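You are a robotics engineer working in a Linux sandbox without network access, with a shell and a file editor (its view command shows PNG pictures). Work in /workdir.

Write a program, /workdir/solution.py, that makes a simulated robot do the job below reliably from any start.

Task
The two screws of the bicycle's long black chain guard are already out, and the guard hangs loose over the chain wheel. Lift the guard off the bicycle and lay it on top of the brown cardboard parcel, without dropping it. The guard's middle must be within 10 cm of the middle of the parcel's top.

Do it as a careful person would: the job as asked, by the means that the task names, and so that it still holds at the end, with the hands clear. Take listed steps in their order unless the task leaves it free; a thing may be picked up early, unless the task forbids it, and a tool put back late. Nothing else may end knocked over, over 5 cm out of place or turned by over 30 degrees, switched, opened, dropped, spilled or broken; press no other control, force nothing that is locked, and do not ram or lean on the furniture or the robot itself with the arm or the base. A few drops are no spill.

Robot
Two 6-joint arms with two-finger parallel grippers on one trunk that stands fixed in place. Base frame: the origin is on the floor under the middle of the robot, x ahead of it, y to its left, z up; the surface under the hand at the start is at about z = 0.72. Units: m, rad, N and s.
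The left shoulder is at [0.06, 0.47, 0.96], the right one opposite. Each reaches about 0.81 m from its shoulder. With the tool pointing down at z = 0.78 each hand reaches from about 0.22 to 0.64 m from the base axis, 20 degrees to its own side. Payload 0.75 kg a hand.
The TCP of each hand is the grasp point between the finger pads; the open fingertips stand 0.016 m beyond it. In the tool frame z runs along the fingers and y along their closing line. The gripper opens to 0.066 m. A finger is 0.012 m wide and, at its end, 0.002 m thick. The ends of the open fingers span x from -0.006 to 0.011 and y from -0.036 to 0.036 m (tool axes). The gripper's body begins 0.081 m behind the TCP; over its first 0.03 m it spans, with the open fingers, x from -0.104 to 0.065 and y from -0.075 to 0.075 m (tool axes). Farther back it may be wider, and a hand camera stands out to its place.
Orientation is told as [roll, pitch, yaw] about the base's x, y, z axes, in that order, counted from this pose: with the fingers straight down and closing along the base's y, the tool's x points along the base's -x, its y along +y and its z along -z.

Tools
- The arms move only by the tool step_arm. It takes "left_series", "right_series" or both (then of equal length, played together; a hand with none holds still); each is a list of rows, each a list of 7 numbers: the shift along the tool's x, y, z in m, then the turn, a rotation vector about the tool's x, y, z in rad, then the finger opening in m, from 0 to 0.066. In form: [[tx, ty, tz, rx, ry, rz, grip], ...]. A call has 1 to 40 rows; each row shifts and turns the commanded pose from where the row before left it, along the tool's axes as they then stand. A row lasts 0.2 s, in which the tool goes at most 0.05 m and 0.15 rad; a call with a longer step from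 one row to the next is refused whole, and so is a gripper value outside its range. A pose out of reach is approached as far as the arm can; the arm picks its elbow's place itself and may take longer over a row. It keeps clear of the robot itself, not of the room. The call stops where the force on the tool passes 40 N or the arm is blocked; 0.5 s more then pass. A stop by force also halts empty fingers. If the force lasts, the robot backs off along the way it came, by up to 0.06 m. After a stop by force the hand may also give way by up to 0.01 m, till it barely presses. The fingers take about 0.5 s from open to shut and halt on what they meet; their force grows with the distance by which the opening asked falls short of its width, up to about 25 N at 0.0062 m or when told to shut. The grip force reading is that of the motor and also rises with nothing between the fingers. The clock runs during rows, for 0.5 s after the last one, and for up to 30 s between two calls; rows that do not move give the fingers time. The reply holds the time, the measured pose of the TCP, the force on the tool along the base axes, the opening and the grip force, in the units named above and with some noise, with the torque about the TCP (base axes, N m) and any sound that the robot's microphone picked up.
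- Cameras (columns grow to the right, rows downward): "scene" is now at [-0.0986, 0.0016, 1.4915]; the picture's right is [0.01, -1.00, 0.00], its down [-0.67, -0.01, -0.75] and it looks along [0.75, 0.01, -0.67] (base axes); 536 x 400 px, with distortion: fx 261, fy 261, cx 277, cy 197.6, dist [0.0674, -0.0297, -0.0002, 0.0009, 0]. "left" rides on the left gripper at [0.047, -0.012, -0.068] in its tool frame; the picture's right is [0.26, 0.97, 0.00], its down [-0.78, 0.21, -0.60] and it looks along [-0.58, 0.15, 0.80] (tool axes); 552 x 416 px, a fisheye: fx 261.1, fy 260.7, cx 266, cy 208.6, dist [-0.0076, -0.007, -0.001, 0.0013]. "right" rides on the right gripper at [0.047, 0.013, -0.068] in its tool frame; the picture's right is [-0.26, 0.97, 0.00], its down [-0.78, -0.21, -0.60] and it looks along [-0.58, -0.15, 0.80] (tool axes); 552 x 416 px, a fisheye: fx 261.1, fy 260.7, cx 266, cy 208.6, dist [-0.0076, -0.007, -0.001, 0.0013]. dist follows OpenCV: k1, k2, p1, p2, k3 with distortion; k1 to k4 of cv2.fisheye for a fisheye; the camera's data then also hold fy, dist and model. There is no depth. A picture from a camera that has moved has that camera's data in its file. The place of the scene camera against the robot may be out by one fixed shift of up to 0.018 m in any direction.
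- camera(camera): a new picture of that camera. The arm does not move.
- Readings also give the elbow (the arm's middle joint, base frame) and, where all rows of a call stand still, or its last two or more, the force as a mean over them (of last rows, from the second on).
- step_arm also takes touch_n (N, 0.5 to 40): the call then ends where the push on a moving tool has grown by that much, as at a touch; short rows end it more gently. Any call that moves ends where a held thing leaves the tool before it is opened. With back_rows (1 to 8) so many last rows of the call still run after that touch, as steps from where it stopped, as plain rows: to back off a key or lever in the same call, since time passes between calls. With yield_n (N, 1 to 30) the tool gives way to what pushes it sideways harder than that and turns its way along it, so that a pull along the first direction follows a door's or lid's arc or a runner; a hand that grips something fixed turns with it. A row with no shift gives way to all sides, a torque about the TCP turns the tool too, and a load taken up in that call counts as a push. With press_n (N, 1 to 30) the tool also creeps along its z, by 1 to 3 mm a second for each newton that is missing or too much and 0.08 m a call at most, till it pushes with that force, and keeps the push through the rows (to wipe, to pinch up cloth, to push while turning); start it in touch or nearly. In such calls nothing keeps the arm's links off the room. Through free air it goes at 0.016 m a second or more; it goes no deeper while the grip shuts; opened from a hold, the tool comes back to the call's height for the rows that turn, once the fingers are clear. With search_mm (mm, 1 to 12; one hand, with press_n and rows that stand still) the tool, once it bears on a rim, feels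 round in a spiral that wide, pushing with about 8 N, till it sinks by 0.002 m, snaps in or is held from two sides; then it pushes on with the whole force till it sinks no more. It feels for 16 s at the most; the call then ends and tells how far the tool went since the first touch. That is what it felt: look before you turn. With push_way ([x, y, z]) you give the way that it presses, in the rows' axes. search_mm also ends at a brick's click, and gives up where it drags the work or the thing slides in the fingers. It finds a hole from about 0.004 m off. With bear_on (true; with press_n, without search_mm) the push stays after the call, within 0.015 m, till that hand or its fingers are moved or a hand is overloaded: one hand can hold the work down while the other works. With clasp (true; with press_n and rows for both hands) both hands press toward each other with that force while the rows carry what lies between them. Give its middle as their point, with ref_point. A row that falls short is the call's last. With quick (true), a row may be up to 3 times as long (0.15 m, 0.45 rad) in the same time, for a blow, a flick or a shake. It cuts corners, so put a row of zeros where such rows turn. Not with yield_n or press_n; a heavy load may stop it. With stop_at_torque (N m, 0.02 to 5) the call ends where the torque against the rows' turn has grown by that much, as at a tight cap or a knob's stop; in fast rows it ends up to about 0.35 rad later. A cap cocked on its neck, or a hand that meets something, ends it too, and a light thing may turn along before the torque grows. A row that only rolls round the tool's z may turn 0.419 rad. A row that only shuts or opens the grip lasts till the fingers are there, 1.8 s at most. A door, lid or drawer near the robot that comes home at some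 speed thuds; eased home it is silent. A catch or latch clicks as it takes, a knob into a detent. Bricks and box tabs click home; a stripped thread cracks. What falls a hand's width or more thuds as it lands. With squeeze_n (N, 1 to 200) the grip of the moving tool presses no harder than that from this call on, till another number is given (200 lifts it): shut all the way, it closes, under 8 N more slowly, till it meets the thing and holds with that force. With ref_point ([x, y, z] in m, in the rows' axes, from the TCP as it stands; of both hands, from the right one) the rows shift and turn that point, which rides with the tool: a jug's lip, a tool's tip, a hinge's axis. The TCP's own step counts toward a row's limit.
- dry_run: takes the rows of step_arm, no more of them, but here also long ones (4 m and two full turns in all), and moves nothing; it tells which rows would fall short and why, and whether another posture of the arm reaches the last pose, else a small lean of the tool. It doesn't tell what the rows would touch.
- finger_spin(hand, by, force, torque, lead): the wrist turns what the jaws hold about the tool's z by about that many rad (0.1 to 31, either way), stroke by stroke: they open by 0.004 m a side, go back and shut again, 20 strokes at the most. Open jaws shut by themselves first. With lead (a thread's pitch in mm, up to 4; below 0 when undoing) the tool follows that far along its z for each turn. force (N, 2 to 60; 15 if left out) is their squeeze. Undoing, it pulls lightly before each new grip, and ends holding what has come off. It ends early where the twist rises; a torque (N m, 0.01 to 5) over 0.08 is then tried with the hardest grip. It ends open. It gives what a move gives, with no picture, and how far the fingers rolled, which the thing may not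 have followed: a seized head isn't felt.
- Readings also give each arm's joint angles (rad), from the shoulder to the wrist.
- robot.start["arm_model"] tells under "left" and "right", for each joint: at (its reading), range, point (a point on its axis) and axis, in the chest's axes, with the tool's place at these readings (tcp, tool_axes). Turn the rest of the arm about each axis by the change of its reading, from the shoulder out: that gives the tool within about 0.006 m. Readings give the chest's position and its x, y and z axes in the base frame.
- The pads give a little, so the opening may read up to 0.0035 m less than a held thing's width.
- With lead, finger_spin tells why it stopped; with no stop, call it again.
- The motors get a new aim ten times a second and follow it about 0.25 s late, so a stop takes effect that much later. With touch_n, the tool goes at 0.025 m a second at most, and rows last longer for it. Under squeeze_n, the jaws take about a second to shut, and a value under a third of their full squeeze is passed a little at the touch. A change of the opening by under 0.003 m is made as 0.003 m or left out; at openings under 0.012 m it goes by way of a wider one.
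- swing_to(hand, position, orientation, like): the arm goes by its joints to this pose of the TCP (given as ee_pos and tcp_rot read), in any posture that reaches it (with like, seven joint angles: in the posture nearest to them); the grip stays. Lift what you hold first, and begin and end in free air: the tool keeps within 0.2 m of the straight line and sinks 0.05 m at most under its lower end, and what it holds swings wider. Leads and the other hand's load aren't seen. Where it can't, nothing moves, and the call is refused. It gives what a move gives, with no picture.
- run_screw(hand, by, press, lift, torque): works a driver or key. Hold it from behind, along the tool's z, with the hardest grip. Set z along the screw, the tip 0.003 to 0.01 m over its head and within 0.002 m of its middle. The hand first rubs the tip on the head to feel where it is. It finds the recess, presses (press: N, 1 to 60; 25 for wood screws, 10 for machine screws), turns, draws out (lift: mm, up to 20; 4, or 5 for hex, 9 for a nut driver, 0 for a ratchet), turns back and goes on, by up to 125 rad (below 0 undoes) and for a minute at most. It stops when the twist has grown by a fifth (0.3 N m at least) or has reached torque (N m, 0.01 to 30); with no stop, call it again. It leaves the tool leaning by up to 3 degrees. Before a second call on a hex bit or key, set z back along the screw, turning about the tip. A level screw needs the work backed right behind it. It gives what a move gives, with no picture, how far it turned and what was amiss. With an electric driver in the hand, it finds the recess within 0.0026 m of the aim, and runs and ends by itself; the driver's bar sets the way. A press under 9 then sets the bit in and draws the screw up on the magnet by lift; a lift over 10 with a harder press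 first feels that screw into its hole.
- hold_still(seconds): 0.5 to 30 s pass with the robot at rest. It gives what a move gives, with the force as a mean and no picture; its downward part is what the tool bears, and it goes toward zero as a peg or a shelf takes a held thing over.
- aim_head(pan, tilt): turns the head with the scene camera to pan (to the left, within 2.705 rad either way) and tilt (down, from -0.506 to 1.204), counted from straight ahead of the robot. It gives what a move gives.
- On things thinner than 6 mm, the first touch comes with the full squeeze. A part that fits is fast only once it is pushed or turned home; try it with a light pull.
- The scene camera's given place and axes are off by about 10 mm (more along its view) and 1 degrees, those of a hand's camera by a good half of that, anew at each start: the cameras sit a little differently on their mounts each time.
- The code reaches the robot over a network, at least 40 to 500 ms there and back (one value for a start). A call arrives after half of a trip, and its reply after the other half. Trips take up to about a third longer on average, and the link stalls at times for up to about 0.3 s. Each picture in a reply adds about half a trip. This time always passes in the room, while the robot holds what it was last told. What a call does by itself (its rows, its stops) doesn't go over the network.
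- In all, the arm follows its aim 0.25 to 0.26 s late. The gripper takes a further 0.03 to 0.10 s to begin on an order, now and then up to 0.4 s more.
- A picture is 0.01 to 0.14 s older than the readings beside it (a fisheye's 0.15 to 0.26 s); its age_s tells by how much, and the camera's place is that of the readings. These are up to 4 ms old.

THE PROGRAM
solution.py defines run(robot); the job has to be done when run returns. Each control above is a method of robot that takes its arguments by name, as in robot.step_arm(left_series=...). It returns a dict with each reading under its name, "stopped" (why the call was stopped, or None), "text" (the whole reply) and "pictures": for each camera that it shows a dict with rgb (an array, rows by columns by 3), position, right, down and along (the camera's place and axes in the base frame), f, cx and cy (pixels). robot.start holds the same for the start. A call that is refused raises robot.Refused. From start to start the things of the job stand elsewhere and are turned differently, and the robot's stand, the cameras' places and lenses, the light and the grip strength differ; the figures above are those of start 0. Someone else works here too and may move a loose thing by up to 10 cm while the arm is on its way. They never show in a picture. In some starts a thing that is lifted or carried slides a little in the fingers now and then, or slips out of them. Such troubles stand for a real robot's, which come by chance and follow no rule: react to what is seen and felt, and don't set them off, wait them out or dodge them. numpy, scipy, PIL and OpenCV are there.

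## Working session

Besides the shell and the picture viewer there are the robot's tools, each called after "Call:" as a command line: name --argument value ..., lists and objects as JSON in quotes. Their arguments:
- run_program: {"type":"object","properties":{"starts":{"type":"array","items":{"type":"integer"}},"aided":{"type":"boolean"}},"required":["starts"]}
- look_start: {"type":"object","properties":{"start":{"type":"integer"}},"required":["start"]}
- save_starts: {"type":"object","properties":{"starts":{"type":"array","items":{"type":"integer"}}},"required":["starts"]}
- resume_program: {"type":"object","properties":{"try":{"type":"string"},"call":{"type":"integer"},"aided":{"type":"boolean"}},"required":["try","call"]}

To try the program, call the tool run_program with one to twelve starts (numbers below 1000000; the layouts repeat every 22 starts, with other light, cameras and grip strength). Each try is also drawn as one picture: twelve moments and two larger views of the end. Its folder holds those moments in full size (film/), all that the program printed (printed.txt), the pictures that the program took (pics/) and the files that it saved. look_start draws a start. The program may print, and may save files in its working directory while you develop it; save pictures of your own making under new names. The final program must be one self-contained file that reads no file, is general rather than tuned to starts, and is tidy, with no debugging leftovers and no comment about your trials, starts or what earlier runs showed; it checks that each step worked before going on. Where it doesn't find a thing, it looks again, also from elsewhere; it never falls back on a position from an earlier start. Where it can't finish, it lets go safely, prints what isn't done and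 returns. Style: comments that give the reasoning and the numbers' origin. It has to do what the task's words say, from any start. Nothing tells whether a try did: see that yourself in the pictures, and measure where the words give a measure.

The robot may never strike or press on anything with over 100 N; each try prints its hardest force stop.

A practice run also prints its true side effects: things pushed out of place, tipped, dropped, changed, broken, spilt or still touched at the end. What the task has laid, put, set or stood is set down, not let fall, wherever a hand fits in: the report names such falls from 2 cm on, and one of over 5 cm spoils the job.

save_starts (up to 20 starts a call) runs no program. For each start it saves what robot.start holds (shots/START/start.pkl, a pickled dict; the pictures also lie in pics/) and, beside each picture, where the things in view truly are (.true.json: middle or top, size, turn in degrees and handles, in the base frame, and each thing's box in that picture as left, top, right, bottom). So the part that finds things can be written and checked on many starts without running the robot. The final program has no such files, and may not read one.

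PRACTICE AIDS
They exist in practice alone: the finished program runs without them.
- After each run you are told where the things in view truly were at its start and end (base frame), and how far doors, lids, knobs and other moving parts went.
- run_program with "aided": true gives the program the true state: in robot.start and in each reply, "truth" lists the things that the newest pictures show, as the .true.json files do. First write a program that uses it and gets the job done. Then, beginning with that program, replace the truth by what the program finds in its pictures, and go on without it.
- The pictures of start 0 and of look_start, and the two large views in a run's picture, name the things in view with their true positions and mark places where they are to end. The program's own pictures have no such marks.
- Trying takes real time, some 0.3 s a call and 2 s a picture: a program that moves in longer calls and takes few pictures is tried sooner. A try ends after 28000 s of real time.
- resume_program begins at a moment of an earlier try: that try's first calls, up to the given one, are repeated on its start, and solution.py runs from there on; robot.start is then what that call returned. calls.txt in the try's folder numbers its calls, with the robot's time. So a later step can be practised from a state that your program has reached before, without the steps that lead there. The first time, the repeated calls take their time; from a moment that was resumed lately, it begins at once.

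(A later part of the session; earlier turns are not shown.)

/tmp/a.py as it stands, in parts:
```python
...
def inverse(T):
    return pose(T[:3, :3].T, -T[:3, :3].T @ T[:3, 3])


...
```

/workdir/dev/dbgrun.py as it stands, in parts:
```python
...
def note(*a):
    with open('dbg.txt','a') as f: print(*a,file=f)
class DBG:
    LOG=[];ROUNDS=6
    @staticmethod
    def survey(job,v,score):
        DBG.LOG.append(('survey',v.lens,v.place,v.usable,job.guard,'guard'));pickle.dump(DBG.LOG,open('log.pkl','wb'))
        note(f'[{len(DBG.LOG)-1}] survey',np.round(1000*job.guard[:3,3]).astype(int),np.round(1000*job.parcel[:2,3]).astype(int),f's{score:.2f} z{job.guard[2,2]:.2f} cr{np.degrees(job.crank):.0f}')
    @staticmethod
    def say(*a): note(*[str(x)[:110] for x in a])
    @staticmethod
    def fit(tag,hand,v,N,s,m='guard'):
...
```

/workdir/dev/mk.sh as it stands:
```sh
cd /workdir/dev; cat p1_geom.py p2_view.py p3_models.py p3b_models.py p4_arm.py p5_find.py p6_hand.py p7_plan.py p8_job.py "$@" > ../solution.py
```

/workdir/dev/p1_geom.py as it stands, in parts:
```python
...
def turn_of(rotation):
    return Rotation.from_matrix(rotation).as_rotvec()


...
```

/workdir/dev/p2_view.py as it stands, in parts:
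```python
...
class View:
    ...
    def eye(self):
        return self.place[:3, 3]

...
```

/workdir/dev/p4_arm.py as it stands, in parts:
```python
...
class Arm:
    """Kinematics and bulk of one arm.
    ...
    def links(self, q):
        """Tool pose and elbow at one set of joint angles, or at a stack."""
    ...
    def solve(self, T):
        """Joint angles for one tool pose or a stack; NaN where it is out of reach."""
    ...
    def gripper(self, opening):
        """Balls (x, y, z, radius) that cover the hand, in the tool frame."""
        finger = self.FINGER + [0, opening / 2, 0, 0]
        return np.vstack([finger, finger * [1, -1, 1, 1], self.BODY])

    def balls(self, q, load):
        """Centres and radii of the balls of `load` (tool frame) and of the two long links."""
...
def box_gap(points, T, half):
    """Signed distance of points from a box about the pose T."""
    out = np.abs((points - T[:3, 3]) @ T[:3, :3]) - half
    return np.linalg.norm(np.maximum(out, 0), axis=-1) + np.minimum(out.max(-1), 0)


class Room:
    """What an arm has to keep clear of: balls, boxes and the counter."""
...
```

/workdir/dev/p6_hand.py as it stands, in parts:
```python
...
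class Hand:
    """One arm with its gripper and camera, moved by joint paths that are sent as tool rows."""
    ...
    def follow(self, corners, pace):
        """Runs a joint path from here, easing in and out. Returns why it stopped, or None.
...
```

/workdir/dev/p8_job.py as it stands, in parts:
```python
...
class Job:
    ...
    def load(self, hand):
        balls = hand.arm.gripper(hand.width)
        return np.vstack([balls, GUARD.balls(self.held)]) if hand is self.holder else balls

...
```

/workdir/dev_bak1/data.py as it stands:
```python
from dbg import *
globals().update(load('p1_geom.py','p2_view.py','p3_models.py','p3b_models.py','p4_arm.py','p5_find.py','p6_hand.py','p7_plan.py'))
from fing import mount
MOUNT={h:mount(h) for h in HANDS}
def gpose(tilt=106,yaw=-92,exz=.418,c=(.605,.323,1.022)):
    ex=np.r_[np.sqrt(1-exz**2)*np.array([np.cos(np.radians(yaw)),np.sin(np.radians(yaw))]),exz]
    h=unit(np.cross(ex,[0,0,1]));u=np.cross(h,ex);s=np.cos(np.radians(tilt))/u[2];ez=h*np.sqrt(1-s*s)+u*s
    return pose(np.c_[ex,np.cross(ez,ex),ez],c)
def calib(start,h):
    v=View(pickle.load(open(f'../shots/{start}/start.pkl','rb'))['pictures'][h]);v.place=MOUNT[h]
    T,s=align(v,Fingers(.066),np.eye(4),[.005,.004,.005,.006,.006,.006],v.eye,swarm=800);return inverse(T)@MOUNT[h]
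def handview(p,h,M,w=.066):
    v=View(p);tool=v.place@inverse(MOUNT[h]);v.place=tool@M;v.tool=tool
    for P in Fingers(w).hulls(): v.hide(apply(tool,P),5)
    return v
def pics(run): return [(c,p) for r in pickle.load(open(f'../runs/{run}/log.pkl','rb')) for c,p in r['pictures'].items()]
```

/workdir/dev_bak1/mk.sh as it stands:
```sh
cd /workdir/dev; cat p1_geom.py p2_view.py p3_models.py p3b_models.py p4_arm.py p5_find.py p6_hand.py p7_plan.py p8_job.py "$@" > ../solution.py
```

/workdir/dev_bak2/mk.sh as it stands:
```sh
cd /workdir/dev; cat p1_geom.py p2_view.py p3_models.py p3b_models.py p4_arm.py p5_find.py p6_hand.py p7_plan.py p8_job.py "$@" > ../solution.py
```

Call:
run_program --starts '[293,315,337]'

```text
start 293: the program ran to its end; ended at 348 s after 182 calls; force stops 14, the hardest at 40 N; side effects: none; picture: runs/044_start293/film.png
truly, at the start (base frame, m): chain guard middle [0.624, 0.162, 1.022], turned -47.0 degrees; parcel middle [0.685, -0.166, 0.795], turned -137.0 degrees; bicycle stand middle [0.411, 0.453, 0.887], turned to -0.0 degrees (shut 0.0, open 72.0); brown rag middle [0.467, 0.345, 0.735], its own corners [[0.486, 0.395, 0.721], [0.418, 0.438, 0.72], [0.439, 0.34, 0.721], [0.545, 0.351, 0.722]], 25% lying open; short screw middle [0.585, 0.376, 0.724], turned -15.0 degrees; stand catch middle [0.317, 0.432, 1.092], turned to -0.0 degrees (shut 0.0, open 90.0); pliers handle middle [0.637, 0.335, 0.729], turned to -0.0 degrees (shut -13.0, open 22.0); combination pliers middle [0.651, 0.36, 0.728], turned -45.0 degrees; rear sprocket middle [0.366, 0.433, 1.112], turned to -2.3 degrees (shut 0.0, open 360.0); rear wheel middle [0.399, 0.466, 1.112], turned to 0.0 degrees (shut 0.0, open 360.0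); right pedal middle [0.552, 0.102, 0.942], turned to 0.0 degrees (shut 0.0, open 360.0)
truly, at the end (base frame, m): chain guard middle [0.642, 0.106, 0.899], turned -48.0 degrees; parcel middle [0.685, -0.166, 0.795], turned -137.0 degrees; stand catch middle [0.316, 0.43, 1.092], turned to -0.0 degrees (shut 0.0, open 90.0); rear sprocket middle [0.365, 0.43, 1.112], turned to -76.2 degrees (shut 0.0, open 360.0); rear wheel middle [0.398, 0.463, 1.113], turned to 1.1 degrees (shut 0.0, open 360.0); rear guard bracket middle [0.538, 0.235, 1.11], turned to -0.0 degrees (shut 0.0, open 0.0); bicycle stand middle [0.411, 0.451, 0.887], turned to -0.0 degrees (shut 0.0, open 72.0); rear brake stirrup middle [0.648, 0.21, 1.053], slid to -0.0 (shut 0.0, open 0.004)
truly, parts that move: bicycle stand turns from 0 (shut) to 72 (open) degrees: -0 at the start, -0 to -0 on the way, -0 at the end; stand catch turns from 0 (shut) to 90 (open) degrees: -0 at the start, -0 to -0 on the way, -0 at the end; pliers handle turns from -13 (shut) to 22 (open) degrees: -0 at the start, -0 to -0 on the way, -0 at the end; rear sprocket turns from 0 (shut) to 360 (open) degrees: -2.3 at the start, -76.2 to -2.3 on the way, -76.2 at the end; rear wheel turns from 0 (shut) to 360 (open) degrees: 0 at the start, 0 to 1.1 on the way, 1.1 at the end; right pedal turns from 0 (shut) to 360 (open) degrees: 0 at the start, -0.4 to 0 on the way, -0.4 at the end; rear guard bracket turns from 0 (shut) to 0 (open) degrees: -0 at the start, -0 to -0 on the way, -0 at the end; carrier clamp turns from 0 (shut) to 42 (open) degrees: -0 at the start, -0 to -0 on the way, -0 at the end
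Setback: the arm stopped: stopped in row 15 (left hand): the force on the tool passed its limit at 40 N (the readings are from after the stop); the commanded pose is now the measured one
Setback: the guard did not come free
Setback: the guard is not where the hand expected it
Setback: the guard is not where the hand expected it
Setback: the guard is not where the hand expected it
Setback: the guard is not where the hand expected it
Not done: the guard was not seen lying on the parcel.

start 315: the program ran to its end; ended at 268 s after 100 calls; force stops 8, the hardest at 40 N; side effects: none; picture: runs/044_start315/film.png
truly, at the start (base frame, m): chain guard middle [0.624, 0.162, 1.022], turned -47.0 degrees; parcel middle [0.685, -0.166, 0.795], turned -137.0 degrees; bicycle stand middle [0.411, 0.453, 0.887], turned to -0.0 degrees (shut 0.0, open 72.0); brown rag middle [0.467, 0.345, 0.735], its own corners [[0.486, 0.395, 0.721], [0.418, 0.438, 0.72], [0.439, 0.34, 0.721], [0.545, 0.351, 0.722]], 25% lying open; short screw middle [0.585, 0.376, 0.724], turned -15.0 degrees; brass valve nut middle [0.591, 0.427, 0.723], turned -35.0 degrees; stand catch middle [0.317, 0.432, 1.092], turned to -0.0 degrees (shut 0.0, open 90.0); pliers handle middle [0.637, 0.335, 0.729], turned to -0.0 degrees (shut -13.0, open 22.0); combination pliers middle [0.651, 0.36, 0.728], turned -45.0 degrees; rear sprocket middle [0.366, 0.433, 1.112], turned to -2.3 degrees (shut 0.0, open 360.0); rear wheel middle [0.399, 0.466, 1.112], turned to 0.0 degrees (shut 0.0, open 360.0); right pedal middle [0.552, 0.102, 0.942], turned to 0.0 degrees (shut 0.0, open 360.0)
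truly, at the end (base frame, m): chain guard middle [0.645, -0.148, 0.885], turned 137.0 degrees; parcel middle [0.685, -0.166, 0.795], turned -137.0 degrees; stand catch middle [0.319, 0.429, 1.092], turned to -0.0 degrees (shut 0.0, open 90.0); rear sprocket middle [0.368, 0.429, 1.113], turned to -5.7 degrees (shut 0.0, open 360.0); rear wheel middle [0.401, 0.462, 1.112], turned to 0.3 degrees (shut 0.0, open 360.0); rear guard bracket middle [0.54, 0.235, 1.11], turned to -0.0 degrees (shut 0.0, open 0.0); bicycle stand middle [0.412, 0.45, 0.887], turned to -0.0 degrees (shut 0.0, open 72.0); rear brake stirrup middle [0.65, 0.209, 1.053], slid to -0.0 (shut 0.0, open 0.004); right pedal middle [0.555, 0.096, 0.939], turned to 0.0 degrees (shut 0.0, open 360.0)
truly, parts that move: bicycle stand turns from 0 (shut) to 72 (open) degrees: -0 at the start, -0 to -0 on the way, -0 at the end; stand catch turns from 0 (shut) to 90 (open) degrees: -0 at the start, -0 to -0 on the way, -0 at the end; pliers handle turns from -13 (shut) to 22 (open) degrees: -0 at the start, -0 to -0 on the way, -0 at the end; rear sprocket turns from 0 (shut) to 360 (open) degrees: -2.3 at the start, -5.7 to -2.3 on the way, -5.7 at the end; rear wheel turns from 0 (shut) to 360 (open) degrees: 0 at the start, 0 to 0.3 on the way, 0.3 at the end; right pedal turns from 0 (shut) to 360 (open) degrees: 0 at the start, 0 to 0 on the way, 0 at the end; rear guard bracket turns from 0 (shut) to 0 (open) degrees: -0 at the start, -0 to -0 on the way, -0 at the end; rear brake stirrup slides from 0 (shut) to 4 (open) mm: -0 at the start, -0 to -0 on the way, -0 at the end
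Setback: the arm stopped: stopped in row 14 (left hand): the force on the tool passed its limit at 40 N (the readings are from after the stop); the commanded pose is now the measured one
The guard lies on the parcel.

start 337: the program ran to its end; ended at 173 s after 91 calls; force stops 8, the hardest at 40 N; side effects: none; picture: runs/044_start337/film.png
truly, at the start (base frame, m): chain guard middle [0.624, 0.162, 1.022], turned -47.0 degrees; parcel middle [0.685, -0.166, 0.795], turned -137.0 degrees; bicycle stand middle [0.411, 0.453, 0.887], turned to -0.0 degrees (shut 0.0, open 72.0); brown rag middle [0.467, 0.345, 0.735], its own corners [[0.486, 0.395, 0.721], [0.418, 0.438, 0.72], [0.439, 0.34, 0.721], [0.545, 0.351, 0.722]], 25% lying open; short screw middle [0.585, 0.376, 0.724], turned -15.0 degrees; stand catch middle [0.317, 0.432, 1.092], turned to -0.0 degrees (shut 0.0, open 90.0); pliers handle middle [0.637, 0.335, 0.729], turned to -0.0 degrees (shut -13.0, open 22.0); combination pliers middle [0.651, 0.36, 0.728], turned -45.0 degrees; rear sprocket middle [0.366, 0.433, 1.112], turned to -2.3 degrees (shut 0.0, open 360.0); rear wheel middle [0.399, 0.466, 1.112], turned to 0.0 degrees (shut 0.0, open 360.0); right pedal middle [0.552, 0.102, 0.942], turned to 0.0 degrees (shut 0.0, open 360.0)
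truly, at the end (base frame, m): chain guard middle [0.621, 0.156, 1.021], turned -47.0 degrees; parcel middle [0.685, -0.166, 0.795], turned -137.0 degrees; bicycle stand middle [0.408, 0.448, 0.887], turned to -0.0 degrees (shut 0.0, open 72.0); stand catch middle [0.314, 0.426, 1.092], turned to -0.0 degrees (shut 0.0, open 90.0); brown rag middle [0.466, 0.345, 0.735], its own corners [[0.486, 0.394, 0.721], [0.417, 0.438, 0.72], [0.439, 0.34, 0.72], [0.545, 0.351, 0.722]], 25% lying open; rear sprocket middle [0.362, 0.426, 1.112], turned to -5.6 degrees (shut 0.0, open 360.0); rear wheel middle [0.396, 0.46, 1.112], turned to 0.2 degrees (shut 0.0, open 360.0); right pedal middle [0.552, 0.095, 0.938], turned to 0.0 degrees (shut 0.0, open 360.0); rear guard bracket middle [0.536, 0.232, 1.11], turned to -0.0 degrees (shut 0.0, open 0.0); short screw middle [0.585, 0.376, 0.724], turned -15.0 degrees
truly, parts that move: bicycle stand turns from 0 (shut) to 72 (open) degrees: -0 at the start, -0 to -0 on the way, -0 at the end; stand catch turns from 0 (shut) to 90 (open) degrees: -0 at the start, -0 to -0 on the way, -0 at the end; pliers handle turns from -13 (shut) to 22 (open) degrees: -0 at the start, -0 to -0 on the way, -0 at the end; rear sprocket turns from 0 (shut) to 360 (open) degrees: -2.3 at the start, -5.6 to -2.3 on the way, -5.6 at the end; rear wheel turns from 0 (shut) to 360 (open) degrees: 0 at the start, 0 to 0.2 on the way, 0.2 at the end; right pedal turns from 0 (shut) to 360 (open) degrees: 0 at the start, 0 to 0 on the way, 0 at the end; rear guard bracket turns from 0 (shut) to 0 (open) degrees: -0 at the start, -0 to -0 on the way, -0 at the end; rear brake stirrup slides from 0 (shut) to 4 (open) mm: -0 at the start, -0 to -0 on the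 way, -0 at the end
Setback: the arm stopped: stopped in row 11 (left hand): the force on the tool passed its limit at 40 N (the readings are from after the stop); the commanded pose is now the measured one
Setback: the arm stopped: out of reach
Setback: the arm stopped: out of reach
Setback: the arm stopped: out of reach
Setback: the arm stopped: out of reach
Setback: the arm stopped: out of reach
Not done: the guard was not seen lying on the parcel.
```

```bash
cd /workdir; for s in 293 315 337; do echo == $s; cut -c1-130 runs/044_start$s/dbg.txt | sed 's/stopped in row [0-9]* (left hand): the force on the tool passed i/F/' | head -42; done; head -30 runs/044_start337/calls.txt | tr '\n' ';'
```

```text
== 293
[0] survey [ 616  172 1032] [ 683 -159] s2.00 z-0.29 cr221
pick left E 49 [4.7 5.1 5.9 7.2]
way m0.022 -20/1/41 -> -20/24/55 sp-1
[1] see 0.00 -490,-19,150
SETBACK the arm stopped: Fts limit at 40 N (the readings a
way m0.033 -15/5/54 -> -19/56/63 sp-5
[2] survey [ 616  168 1030] [ 681 -161] s2.00 z-0.29 cr221
pick left E 49 [4.8 5.2 5.9]
[3] see 0.86 1,121,119
[4] see 0.79 -3,94,103
[5] see 0.75 18,84,24
[6] see 0.68 33,62,14
 [ 0  1 -9] [-1  1  1] w40
 [ -1  -3 -12] [0 1 0] w37
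 F[ -9   1 -23] [ 1  2 -1] w34
 F[ -9   3 -35] [ 2  3 -1] w34
 F[-15   5 -34] [ 4  4 -1] w33
 F[-20   8 -32] [ 5  4 -1] w33
 F[ 16  43 -33] [7 4 0] w32
SETBACK the guard did not come free
[7] survey [572 217 819] [ 687 -147] s1.40 z-0.87 cr242
pick left F 32 [6.5]
[8] see 0.28 -62,114,-42
[9] see 0.07 -87,93,-100
[10] see 0.32 -89,145,-82
[11] see 0.28 -91,151,-78
SETBACK the guard is not where the hand expected it
[12] survey [572 217 820] [ 688 -149] s1.38 z-0.87 cr242
pick left F 32 [6.5]
[13] see 0.32 -65,110,-40
[14] see 0.26 -81,139,-74
[15] see 0.26 -89,149,-76
[16] see 0.07 -91,98,-104
SETBACK the guard is not where the hand expected it
[17] survey [570 217 818] [ 689 -150] s1.38 z-0.87 cr242
pick left F 32 [6.3]
[18] see 0.30 -69,136,-55
[19] see 0.32 -88,144,-76
[20] see 0.30 -89,151,-74
[21] see 0.32 -90,155,-75
SETBACK the guard is not where the hand expected it
[22] survey [570 218 818] [ 689 -150] s1.38 z-0.87 cr239
== 315
[0] survey [ 624  170 1022] [ 681 -154] s2.00 z-0.30 cr221
pick left E 49 [4.9 5.2 6.1]
[1] see 0.00 -499,3,155
SETBACK the arm stopped: Fts limit at 40 N (the readings a
[2] survey [ 623  166 1021] [ 681 -155] s2.00 z-0.30 cr221
pick left E 49 [5.  5.3 6.2]
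[3] see 0.85 -2,106,120
[4] see 0.84 -2,96,99
[5] see 0.82 17,86,25
[6] see 0.83 33,62,13
 [  0   1 -11] [-1  1  1] w40
 [-2 -7 -6] [ 1  0 -1] w36
 [-4 -8 -6] [ 1  0 -1] w35
 [  1  -5 -13] [0 1 0] w31
 [ 4  4 -9] [1 0 0] w31
[7] hold 0.83 42,60,-0 z41,-91,2
[8] parcel 1.00 [ 0.692 -0.147  0.87 ] tilt0
cost inf
meet 2.8 5 [[0.71, 0.52, -0.48], [-0.24, 0.82, 0.52], [0.66, -0.25, 0.7], [0.37, 0.07, 1.18]]
[9] hold 0.90 42,61,0 z38,-93,4
[10] see 0.55 4,-133,34
[11] see 0.69 -5,-143,52
[12] see 0.75 8,-107,80
[13] see 0.58 16,-52,30
[14] hold 0.96 25,-4,17 z16,99,-0
cost 5.5
place c5.5 at[-20  20  42] roll140 yaw96
[15] parcel 1.00 [ 0.692 -0.148  0.87 ] tilt0
[16] hold 1.00 26,4,15 z20,98,-3
[17] parcel 0.66 [ 0.698 -0.153  0.869] tilt1
place c6.5 at[-20  40  42] roll140 yaw96
 [0 2 8] [1 0 0] w3
 [ 0 -2 -4] [-1  0  0] w40
 [0 2 0] [0 0 1] w40
 [-2  0 -2] [0 0 0] w40
 [0 0 0] [0 0 0] w40
[18] survey [ 653 -128  882] [ 690 -146] s1.54 z-1.00 cr218
== 337
[0] survey [ 597  183 1032] [ 668 -148] s2.00 z-0.30 cr221
pick left E 49 [4.1 4.7 4.8]
way m0.012 -43/2/41 -> -43/12/51 sp-5
[1] see 0.00 -520,-4,103
SETBACK the arm stopped: Fts limit at 40 N (the readings a
[2] survey [ 592  181 1030] [ 667 -144] s2.00 z-0.29 cr221
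pick left E 48 [4.  4.3 5. ]
[3] see 0.18 -222,132,200
SETBACK the arm stopped: out of reach
[4] survey [ 593  181 1030] [ 667 -145] s2.00 z-0.30 cr221
pick left E 48 [4.  4.3 5. ]
[5] see 0.00 -323,71,237
SETBACK the arm stopped: out of reach
[6] survey [ 597  180 1029] [ 667 -145] s2.00 z-0.30 cr221
pick left E 49 [4.2 4.8 4.8]
[7] see 0.00 -365,73,229
SETBACK the arm stopped: out of reach
[8] survey [ 597  180 1029] [ 667 -145] s2.00 z-0.30 cr221
pick left E 49 [4.2 4.8 4.8]
[9] see 0.00 -371,77,227
SETBACK the arm stopped: out of reach
[10] survey [ 597  180 1029] [ 667 -145] s2.00 z-0.30 cr221
pick left E 49 [4.2 4.8 4.9]
[11] see 0.00 -374,78,227
SETBACK the arm stopped: out of reach
1 1.4 s camera;2 7.1 s step_arm;3 29.4 s step_arm;4 34.0 s step_arm;5 35.2 s step_arm;6 35.3 s camera;7 42.7 s step_arm;8 43.5 s step_arm;9 43.5 s camera;10 44.8 s step_arm;11 44.9 s camera;12 46.5 s hold_still;13 46.5 s camera;14 47.5 s step_arm;15 53.2 s step_arm;16 56.0 s step_arm;17 58.9 s step_arm;18 61.6 s step_arm;19 61.7 s camera;20 64.0 s step_arm;21 67.3 s step_arm;22 70.6 s step_arm;23 74.1 s step_arm;24 85.4 s step_arm;25 94.2 s step_arm;26 102.8 s step_arm;27 104.6 s step_arm;28 105.8 s aim_head;29 105.9 s camera;30 109.4 s step_arm;
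```

View /workdir/runs/044_start293/film.png

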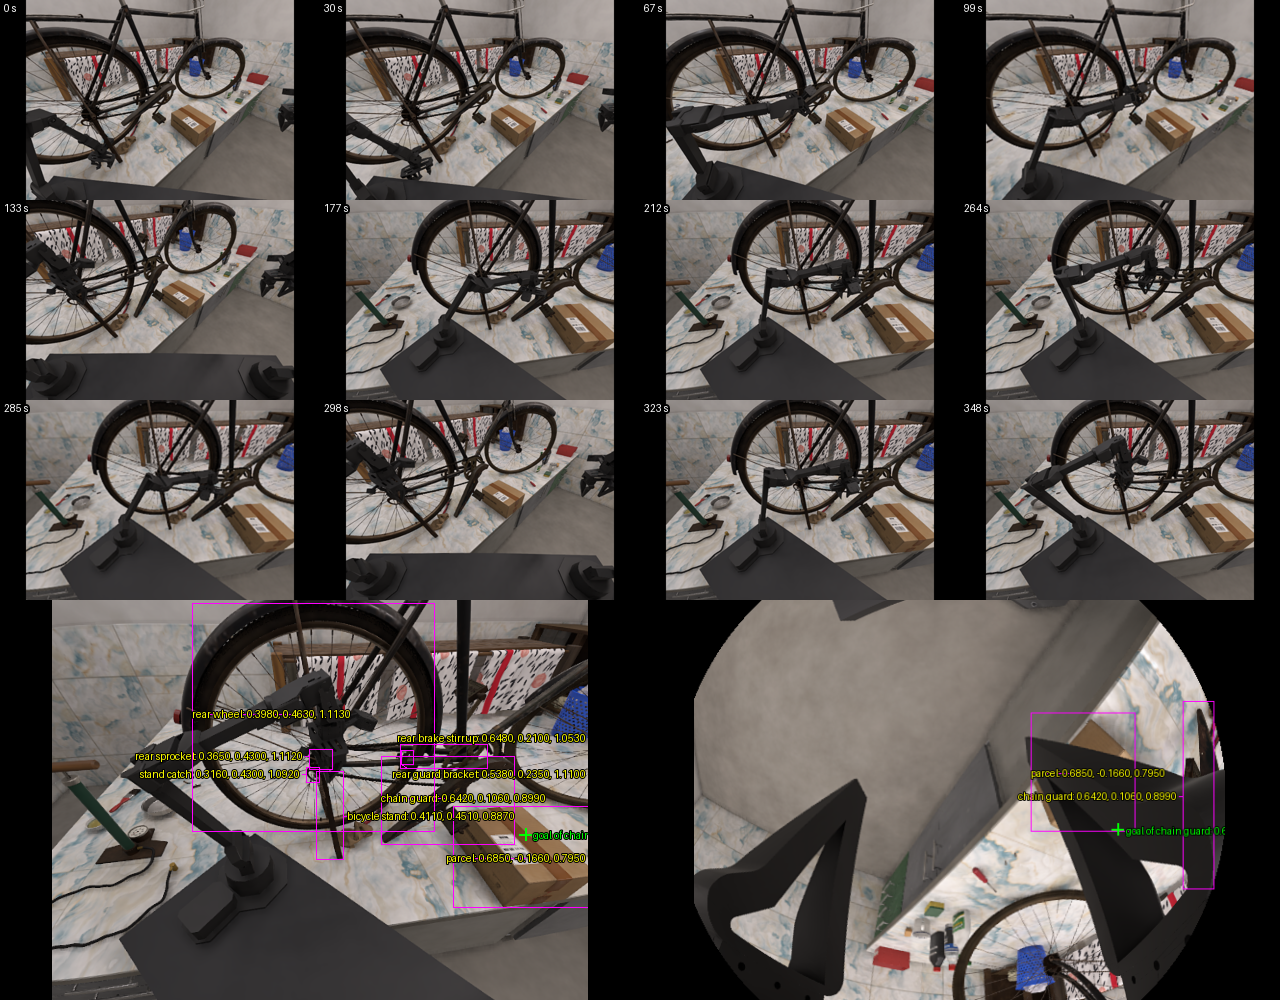

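```bash
cd /workdir/dev; cat >> dbgrun.py <<'EOF'
_send=Hand.send
def _s(self,aims,**o):
    r=_send(self,aims,**o);e=np.linalg.norm(self.tool[:3,3]-aims[-1][:3,3])
    if r or e>.04:
        t=self.reply['text'];f=self.reply[self.side+'_contact_force']
        note(f"  ! t{self.reply['t']:.0f} n{len(aims)} {(r or '')[11:17]}{' F' if r and 'force' in r else (r or '')[28:60]} e{1000*e:.0f} p{np.round(1000*self.tool[:3,3]).astype(int)} q{np.round(self.q,2).tolist()} f{np.round(f).astype(int)}",'' if r else t[:200].replace('\n',' '))
    return r
Hand.send=_s
EOF
sed -i 's/ROUNDS=6/ROUNDS=2/' dbgrun.py; sh mk.sh dbgrun.py
```

```text
(no output)
```

Call:
run_program --starts '[293]' --aided true

```text
start 293: the program ran to its end; ended at 144 s after 66 calls; force stops 12, the hardest at 40 N; side effects: none; picture: runs/045_start293/film.png
truly, at the start (base frame, m): chain guard middle [0.624, 0.162, 1.022], turned -47.0 degrees; parcel middle [0.685, -0.166, 0.795], turned -137.0 degrees; bicycle stand middle [0.411, 0.453, 0.887], turned to -0.0 degrees (shut 0.0, open 72.0); brown rag middle [0.467, 0.345, 0.735], its own corners [[0.486, 0.395, 0.721], [0.418, 0.438, 0.72], [0.439, 0.34, 0.721], [0.545, 0.351, 0.722]], 25% lying open; short screw middle [0.585, 0.376, 0.724], turned -15.0 degrees; stand catch middle [0.317, 0.432, 1.092], turned to -0.0 degrees (shut 0.0, open 90.0); pliers handle middle [0.637, 0.335, 0.729], turned to -0.0 degrees (shut -13.0, open 22.0); combination pliers middle [0.651, 0.36, 0.728], turned -45.0 degrees; rear sprocket middle [0.366, 0.433, 1.112], turned to -2.3 degrees (shut 0.0, open 360.0); rear wheel middle [0.399, 0.466, 1.112], turned to 0.0 degrees (shut 0.0, open 360.0); right pedal middle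 [0.552, 0.102, 0.942], turned to 0.0 degrees (shut 0.0, open 360.0)
truly, at the end (base frame, m): chain guard middle [0.658, -0.015, 0.907], turned -44.0 degrees; parcel middle [0.685, -0.166, 0.795], turned -137.0 degrees; stand catch middle [0.317, 0.419, 1.092], turned to -0.0 degrees (shut 0.0, open 90.0); rear sprocket middle [0.366, 0.419, 1.112], turned to -101.9 degrees (shut 0.0, open 360.0); rear wheel middle [0.399, 0.452, 1.112], turned to -0.4 degrees (shut 0.0, open 360.0); rear guard bracket middle [0.539, 0.225, 1.11], turned to -0.0 degrees (shut 0.0, open 0.0); bicycle stand middle [0.411, 0.44, 0.887], turned to -0.0 degrees (shut 0.0, open 72.0)
truly, parts that move: bicycle stand turns from 0 (shut) to 72 (open) degrees: -0 at the start, -0 to -0 on the way, -0 at the end; stand catch turns from 0 (shut) to 90 (open) degrees: -0 at the start, -0 to -0 on the way, -0 at the end; pliers handle turns from -13 (shut) to 22 (open) degrees: -0 at the start, -0 to -0 on the way, -0 at the end; rear sprocket turns from 0 (shut) to 360 (open) degrees: -2.3 at the start, -101.9 to -2.3 on the way, -101.9 at the end; rear wheel turns from 0 (shut) to 360 (open) degrees: 0 at the start, -0.4 to 0 on the way, -0.4 at the end; right pedal turns from 0 (shut) to 360 (open) degrees: 0 at the start, 0 to 53.6 on the way, 53.6 at the end; rear guard bracket turns from 0 (shut) to 0 (open) degrees: -0 at the start, -0 to -0 on the way, -0 at the end; rear brake stirrup slides from 0 (shut) to 4 (open) mm: -0 at the start, -0 to -0 on the way, -0 at the end
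Setback: the arm stopped: stopped in row 5 (left hand): the arm was blocked (hand on something outside); the commanded pose is now the measured one
Setback: the arm stopped: stopped in row 6 (left hand): the force on the tool passed its limit at 40 N (the readings are from after the stop); the commanded pose is now the measured one
Not done: the guard was not seen lying on the parcel.
```

```bash
cd /workdir; cut -c1-330 runs/045_start293/dbg.txt | sed 's/stopped in row [0-9]* (left hand): the force on the tool passed i/F/' | head -60
```

```text
[0] survey [ 616  172 1032] [ 683 -159] s2.00 z-0.29 cr221
pick left E 49 [4.7 5.1 6.  7.3]
way m0.022 -20/2/28 -> -20/20/48 sp-2
  ! t25 n58  e146 p[214 404 773] q[0.22, 0.12, 2.69, 0.32, 0.51, 0.32] f[ 9 -3 -8] t: 25.4 left_ee_pos: [0.2143, 0.4045, 0.7726] left_tcp_rot: [-0.042, 0.209, 0.399] left_contact_force: [9.0, -2.9, -7.6] left_ft_torque: [0.0, 0.31, -0.1] left_grip_width: 0.058 left_finger_force: 0.0
  ! t33 n38 row 5 : the arm was blocked (hand on s e305 p[217 366 782] q[0.43, 0.04, 2.72, 0.38, 0.39, 0.29] f[-1 -1  0] 
SETBACK the arm stopped: stopped in row 5 (left hand): the arm was blocked (hand on something outside); the commanded 
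way m0.033 -22/-11/36 -> -33/39/58 sp-13
[1] survey [ 615  159 1029] [ 681 -161] s2.00 z-0.29 cr221
pick left E 49 [5.  5.3 6.3]
[2] see 0.86 -5,119,117
[3] see 0.80 -2,95,102
[4] see 0.78 16,85,25
[5] see 0.74 33,62,14
  ! t81 n5  e45 p[ 633  133 1074] q[0.7, 0.57, 1.09, -1.04, 0.71, 0.53] f[-13  14 -14] t: 81.2 left_ee_pos: [0.6333, 0.1327, 1.0739] left_tcp_rot: [0.974, -0.792, -1.161] left_contact_force: [-13.1, 13.7, -14.5] left_ft_torque: [-0.28, 0.04, -0.6] left_grip_width: 0.0405 left_finger_for
 [ 0  0 -9] [-1  1  0] w40 [ 623  148 1023] -47 107 [0.868, 1.178] cr-1.9
  ! t83 n6  e49 p[ 629  123 1091] q[0.72, 0.57, 1.04, -1.01, 0.74, 0.44] f[ -5   3 -13] t: 83.2 left_ee_pos: [0.6292, 0.1231, 1.0907] left_tcp_rot: [1.0, -0.769, -1.208] left_contact_force: [-4.6, 2.6, -13.0] left_ft_torque: [-0.11, 0.21, -0.44] left_grip_width: 0.0361 left_finger_force:
 [-2 -7 -6] [ 1  1 -1] w36 [ 624  150 1041] -49 118 [0.904, 1.179] cr-1.9
  ! t85 n4  e48 p[ 628  122 1091] q[0.72, 0.57, 1.04, -1.0, 0.74, 0.44] f[ -8   3 -14] t: 84.7 left_ee_pos: [0.6282, 0.1217, 1.0914] left_tcp_rot: [1.0, -0.772, -1.21] left_contact_force: [-7.5, 3.4, -13.9] left_mean force: [-6.89, 3.79, -13.45] left_ft_torque: [-0.05, 0.19, -0.66] left
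  ! t87 n6 row 6  F e33 p[ 631  109 1104] q[0.73, 0.62, 0.91, -0.94, 0.79, 0.33] f[-7  4 -1] 
 [ -6 -10  -7] [ 1  1 -2] w34 [ 627  142 1057] -50 123 [0.932, 1.181] cr-2.0
  ! t90 n6 row 3  F e26 p[ 632  107 1105] q[0.74, 0.63, 0.88, -0.92, 0.81, 0.32] f[  9 -10   5] 
  ! t92 n11 row 9  F e16 p[ 631  104 1106] q[0.74, 0.65, 0.84, -0.89, 0.84, 0.28] f[ 6 -7  6] 
 F[ -6  -9 -20] [ 2  2 -1] w34 [ 626  139 1059] -50 124 [0.937, 1.181] cr-2.0
  ! t94 n6 row 4  F e18 p[ 631  102 1106] q[0.74, 0.66, 0.82, -0.89, 0.85, 0.25] f[ 10 -12   9] 
  ! t96 n11 row 5  F e18 p[ 631  102 1106] q[0.74, 0.66, 0.8, -0.87, 0.86, 0.23] f[ 5 -7  4] 
 F[-12  -6 -20] [ 4  2 -2] w34 [ 628  139 1061] -50 126 [0.942, 1.181] cr-2.0
  ! t97 n7 row 4  F e21 p[ 632  100 1107] q[0.75, 0.68, 0.78, -0.86, 0.88, 0.2] f[ 12 -14  10] 
  ! t98 n12 row 5  F e22 p[ 631   99 1106] q[0.75, 0.68, 0.77, -0.86, 0.89, 0.18] f[ 2 -4  3] 
 F[-17  -3 -20] [ 5  3 -2] w33 [ 630  138 1062] -51 128 [0.941, 1.183] cr-2.0
  ! t100 n13 row 7  F e37 p[ 627   93 1106] q[0.77, 0.71, 0.72, -0.88, 0.93, 0.2] f[ 6 -9  5] 
 [  1  -1 -12] [0 1 0] w30 [ 615   97 1065] -48 129 [0.901, 1.229] cr-2.0
[6] hold 0.81 45,57,1 z42,-90,-8
[7] parcel 1.00 [ 0.698 -0.148  0.87 ] tilt0
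cost inf
meet 2.6 4 [[0.97, -0.1, -0.22], [0.13, 0.98, 0.14], [0.2, -0.16, 0.97], [0.41, 0.03, 1.2]]
  ! t115 n31 row 4  F e178 p[ 606   55 1118] q[0.83, 0.74, 0.64, -0.86, 0.96, 0.32] f[-20  25 -13] 
  ! t120 n74 row 7  F e172 p[ 601   46 1112] q[0.83, 0.73, 0.65, -0.77, 0.93, 0.32] f[-14  18  -8] 
  ! t126 n71 row 6  F e173 p[ 598   44 1108] q[0.82, 0.72, 0.67, -0.72, 0.92, 0.32] f[-10  13  -6] 
  ! t132 n70 row 6  F e173 p[ 596   46 1105] q[0.82, 0.71, 0.67, -0.68, 0.92, 0.31] f[-9 14 -6] 
SETBACK the arm stopped: Fts limit at 40 N (the readings ar
  ! t134 n39 row 4  F e346 p[ 599   44 1071] q[0.82, 0.71, 0.78, -0.73, 0.86, 0.39] f[-3  4 -6] 
```

```bash
cd /workdir/dev; cat > x1.py <<'EOF'
def jac(arm,q):
    T=arm.links(q)[0];J=[]
    for i in range(6):
        U=arm.links(q+1e-4*np.eye(6)[i])[0];J.append(np.r_[U[:3,3]-T[:3,3],turn_of(U[:3,:3]@T[:3,:3].T)]/1e-4)
    return np.array(J)
def run(robot):
    h=Hand(robot,'right');arm=h.arm
    def rep(tag,r):
        w=np.r_[h.reply['right_contact_force'],h.reply['right_ft_torque']];qa=arm.solve(h.aim)
        note(tag,(r or '')[11:17],'q',np.round(h.q[1:3],3),'F%.0f'%np.linalg.norm(w[:3]),'tau',np.round(jac(arm,h.q)@w,1),'lag',np.round(1000*(qa-h.q)).astype(int))
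    Hand.send=_send
    # trunk probe
    rng=np.random.default_rng(0);room=Room(np.array([[5,5,5,.01]]));out=[]
    def rows(a,b):
        s=inverse(a)@b;return [[*map(float,s[:3,3]),*map(float,turn_of(s[:3,:3])),.058]]
    n=0
    while n<150:
        q=rng.uniform([-.8,-.4,2.3,-1.5,.2,-2],[1.2,.4,2.95,1.5,1.4,2]);c,r=arm.balls(q,arm.gripper(.058));g=box_gap(c,*Room.TRUNK[0])-r-.01
        if not -.01<g.min()<.05 or c[:,2].min()<.74: continue
        n+=1;d=robot.dry_run(right_series=rows(h.aim,arm.links(q)[0]));out.append((q,d['text']))
    pickle.dump(out,open('probe.pkl','wb'))
    q=np.array([1.3,.2,1.4,0,1.,0]);rep('go',h.follow([np.r_[1.3,h.q[1:]],q],.02))
    for e in (1.0,.8,.65):
        q=np.array([1.3,.9-e/2,e,0,1.,0])
        for k in range(4):
            r=h.follow([q],.005)
            if not r: break
        rep(f'out{e} k{k}',r)
        for tag,d in (('el+',[0,.06]),('sh-',[-.03,0]),('el-',[0,-.06]),('sh+',[.03,0]),('both in',[-.03,.06]),('both out',[.03,-.06])):
            rep(' '+tag,h.follow([h.q+np.r_[0,d,0,0,0]],.004))
EOF
sh mk.sh dbgrun.py x1.py
```

```text
(no output)
```

Call:
run_program --starts '[0]' --aided true

```text
start 0: the program ran to its end; ended at 63 s after 172 calls; force stops 0; side effects: none; picture: runs/046_start0/film.png
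truly, at the start (base frame, m): chain guard middle [0.605, 0.323, 1.022], turned -92.0 degrees; parcel middle [0.441, -0.056, 0.795], turned 61.0 degrees; rear guard bracket middle [0.599, 0.437, 1.11], turned to 0.0 degrees (shut 0.0, open 0.0); right pedal middle [0.512, 0.332, 0.942], turned to 0.0 degrees (shut 0.0, open 360.0); front wheel middle [0.622, -0.421, 1.063], turned to -0.6 degrees (shut 0.0, open 360.0); rear sprocket middle [0.615, 0.697, 1.112], turned to -2.3 degrees (shut 0.0, open 360.0); rear brake stirrup middle [0.659, 0.342, 1.053], slid to -0.0 (shut 0.0, open 0.004); rear wheel middle [0.662, 0.697, 1.112], turned to 0.0 degrees (shut 0.0, open 360.0); flat screwdriver middle [0.406, -0.474, 0.731], turned -30.0 degrees
truly, at the end (base frame, m): chain guard middle [0.605, 0.323, 1.022], turned -92.0 degrees; parcel middle [0.441, -0.056, 0.795], turned 61.0 degrees; rear guard bracket middle [0.599, 0.437, 1.11], turned to 0.0 degrees (shut 0.0, open 0.0); right pedal middle [0.512, 0.332, 0.942], turned to 0.0 degrees (shut 0.0, open 360.0); front guard bracket middle [0.608, 0.1, 1.087], turned to 0.0 degrees (shut 0.0, open 0.0); rear sprocket middle [0.615, 0.697, 1.112], turned to -2.3 degrees (shut 0.0, open 360.0); rear brake stirrup middle [0.659, 0.342, 1.053], slid to -0.0 (shut 0.0, open 0.004); pedal crank middle [0.649, 0.197, 1.058], turned to -1.0 degrees (shut 0.0, open 360.0); rear wheel middle [0.662, 0.697, 1.112], turned to 0.0 degrees (shut 0.0, open 360.0); long brake rod middle [0.639, 0.015, 1.269], slid to -0.0 (shut -0.001, open 0.005)
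truly, parts that move: rear guard bracket turns from 0 (shut) to 0 (open) degrees: 0 at the start, 0 to 0 on the way, 0 at the end; right pedal turns from 0 (shut) to 360 (open) degrees: 0 at the start, 0 to 0 on the way, 0 at the end; front wheel turns from 0 (shut) to 360 (open) degrees: -0.6 at the start, -0.6 to -0.6 on the way, -0.6 at the end; rear sprocket turns from 0 (shut) to 360 (open) degrees: -2.3 at the start, -2.3 to -2.3 on the way, -2.3 at the end; rear brake stirrup slides from 0 (shut) to 4 (open) mm: -0 at the start, -0 to -0 on the way, -0 at the end; rear wheel turns from 0 (shut) to 360 (open) degrees: 0 at the start, 0 to 0 on the way, 0 at the end; pedal crank turns from 0 (shut) to 360 (open) degrees: -1 at the start, -1 to -1 on the way, -1 at the end; long brake rod slides from -1 (shut) to 5 (open) mm: -0 at the start, -0 to -0 on the way, -0 at the end
```

```bash
cd /workdir/dev; cat ../runs/046_start0/dbg.txt; python3 - <<'EOF'
from data import *
import collections,re
o=pickle.load(open('../runs/046_start0/probe.pkl','rb'));arm=Arm('right')
print(collections.Counter(re.sub(r'[-0-9.]+','#',t)[:230] for q,t in o).most_common(5))
EOF
```

```text
go  q [0.225 1.398] F19 tau [ 0.   1.8  6.1  0.1  4.2 -0. ] lag [ -4  -7  -4  10 -17  -2]
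out1.0 k0  q [0.41 0.99] F27 tau [-0.   3.6  7.3  0.1  4.8  0. ] lag [ -4 -12   6  10 -12  -1]
 el+  q [0.412 1.056] F9 tau [ 0.9 -3.7 -3.8  0.1 -1.9 -0.1] lag [ -2 -12   9   8  -3   2]
 sh-  q [0.384 1.059] F25 tau [ 0.1 -0.7 -5.5 -0.  -4.2 -0. ] lag [ -3 -50   7  10  -8   2]
 el-  q [0.384 0.993] F7 tau [0.1 4.3 3.2 0.1 1.1 0. ] lag [ -1 -49   3   9 -11   2]
 sh+  q [0.41 0.99] F25 tau [ 0.5  2.4  6.3  0.   4.4 -0.1] lag [-3 -9  5 11 -8  2]
 both in  q [0.382 1.056] F29 tau [-0.5 -1.1 -6.6 -0.2 -5.  -0.1] lag [ -3 -48   9   9  -9   2]
 both out  q [0.412 0.991] F13 tau [0.1 0.5 3.1 0.  2.8 0. ] lag [ -3 -12   4   8 -14   2]
out0.8 k0  q [0.501 0.799] F32 tau [-0.8  3.5  7.3 -0.1  5.4  0. ] lag [ -1 -13   4  12 -11  -2]
 el+  q [0.503 0.862] F8 tau [-0.1 -3.3 -3.2 -0.1 -1.7 -0. ] lag [ -2 -14  12  11  -6   1]
 sh-  q [0.478 0.866] F13 tau [ 0.6  2.7 -0.7  0.1 -2.  -0. ] lag [ -2 -55   9  12  -9   1]
 el-  q [0.475 0.803] F8 tau [ 0.2  4.5  3.1  0.   1.  -0. ] lag [ -2 -51   2  13  -8   1]
 sh+  q [0.497 0.796] F5 tau [ 0.5 -2.6 -1.1  0.   0.2 -0.1] lag [-4 -8  8 15 -4 -1]
 both in  q [0.476 0.859] F33 tau [ 0.2 -1.8 -7.   0.1 -5.8  0. ] lag [ -4 -54  15  16  -9  -1]
 both out  q [0.508 0.785] F4 tau [ 0.5 -1.4 -0.4  0.2  0.5  0. ] lag [ -4 -18  18  16 -18  -3]
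out0.65 k0  q [0.572 0.653] F13 tau [ 0.8  0.2  2.3  0.1  2.6 -0. ] lag [ -5 -15  12  14 -17  -6]
 el+  q [0.574 0.721] F14 tau [ 0.3 -4.4 -4.3  0.1 -2.3  0.1] lag [ -3 -18  16  13 -11  -2]
 sh-  q [0.555 0.717] F12 tau [-0.1  3.1  0.1 -0.1 -1.4 -0.1] lag [ -4 -64  21  11 -20  -3]
 el-  q [0.55  0.651] F10 tau [ 0.3  5.3  4.  -0.   1.6 -0. ] lag [ -4 -57  16  14 -18  -4]
 sh+  q [0.567 0.649] F6 tau [ 0.5 -3.2 -2.2  0.  -0.8 -0.1] lag [ -6  -9  16  18 -11  -4]
 both in  q [0.546 0.714] F31 tau [-0.3 -1.2 -5.7 -0.2 -5.6 -0.1] lag [ -3 -57  22  15 -11  -4]
 both out  q [0.576 0.644] F24 tau [ 0.7  2.   4.7  0.1  4.2 -0. ] lag [ -4 -19  22  13 -22  -4]
[('every row is in reach', 104), ("right hand would fall short: row # (row #: the arm would meet the robot's body; short by # m and # rad; no clear posture reaches the last pose from here; it does with the tool turned by [#, #, #] rad about the base axes)", 27), ("right hand would fall short: row # (row #: the arm would meet the robot's body; short by # m and # rad; no clear posture reaches the last pose from here)", 15), ('right hand would fall short: row # (row #: joint # at its end (# is at the shoulder); short by # m and # rad; no clear posture reaches the last pose from here; it does with the tool turned by [#, #, #] rad about the base axes)', 2), ('right hand would fall short: row # (row #: joint # at its end (# is at the shoulder); short by # m and # rad; another posture of the arm reaches the last pose)', 2)]
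```

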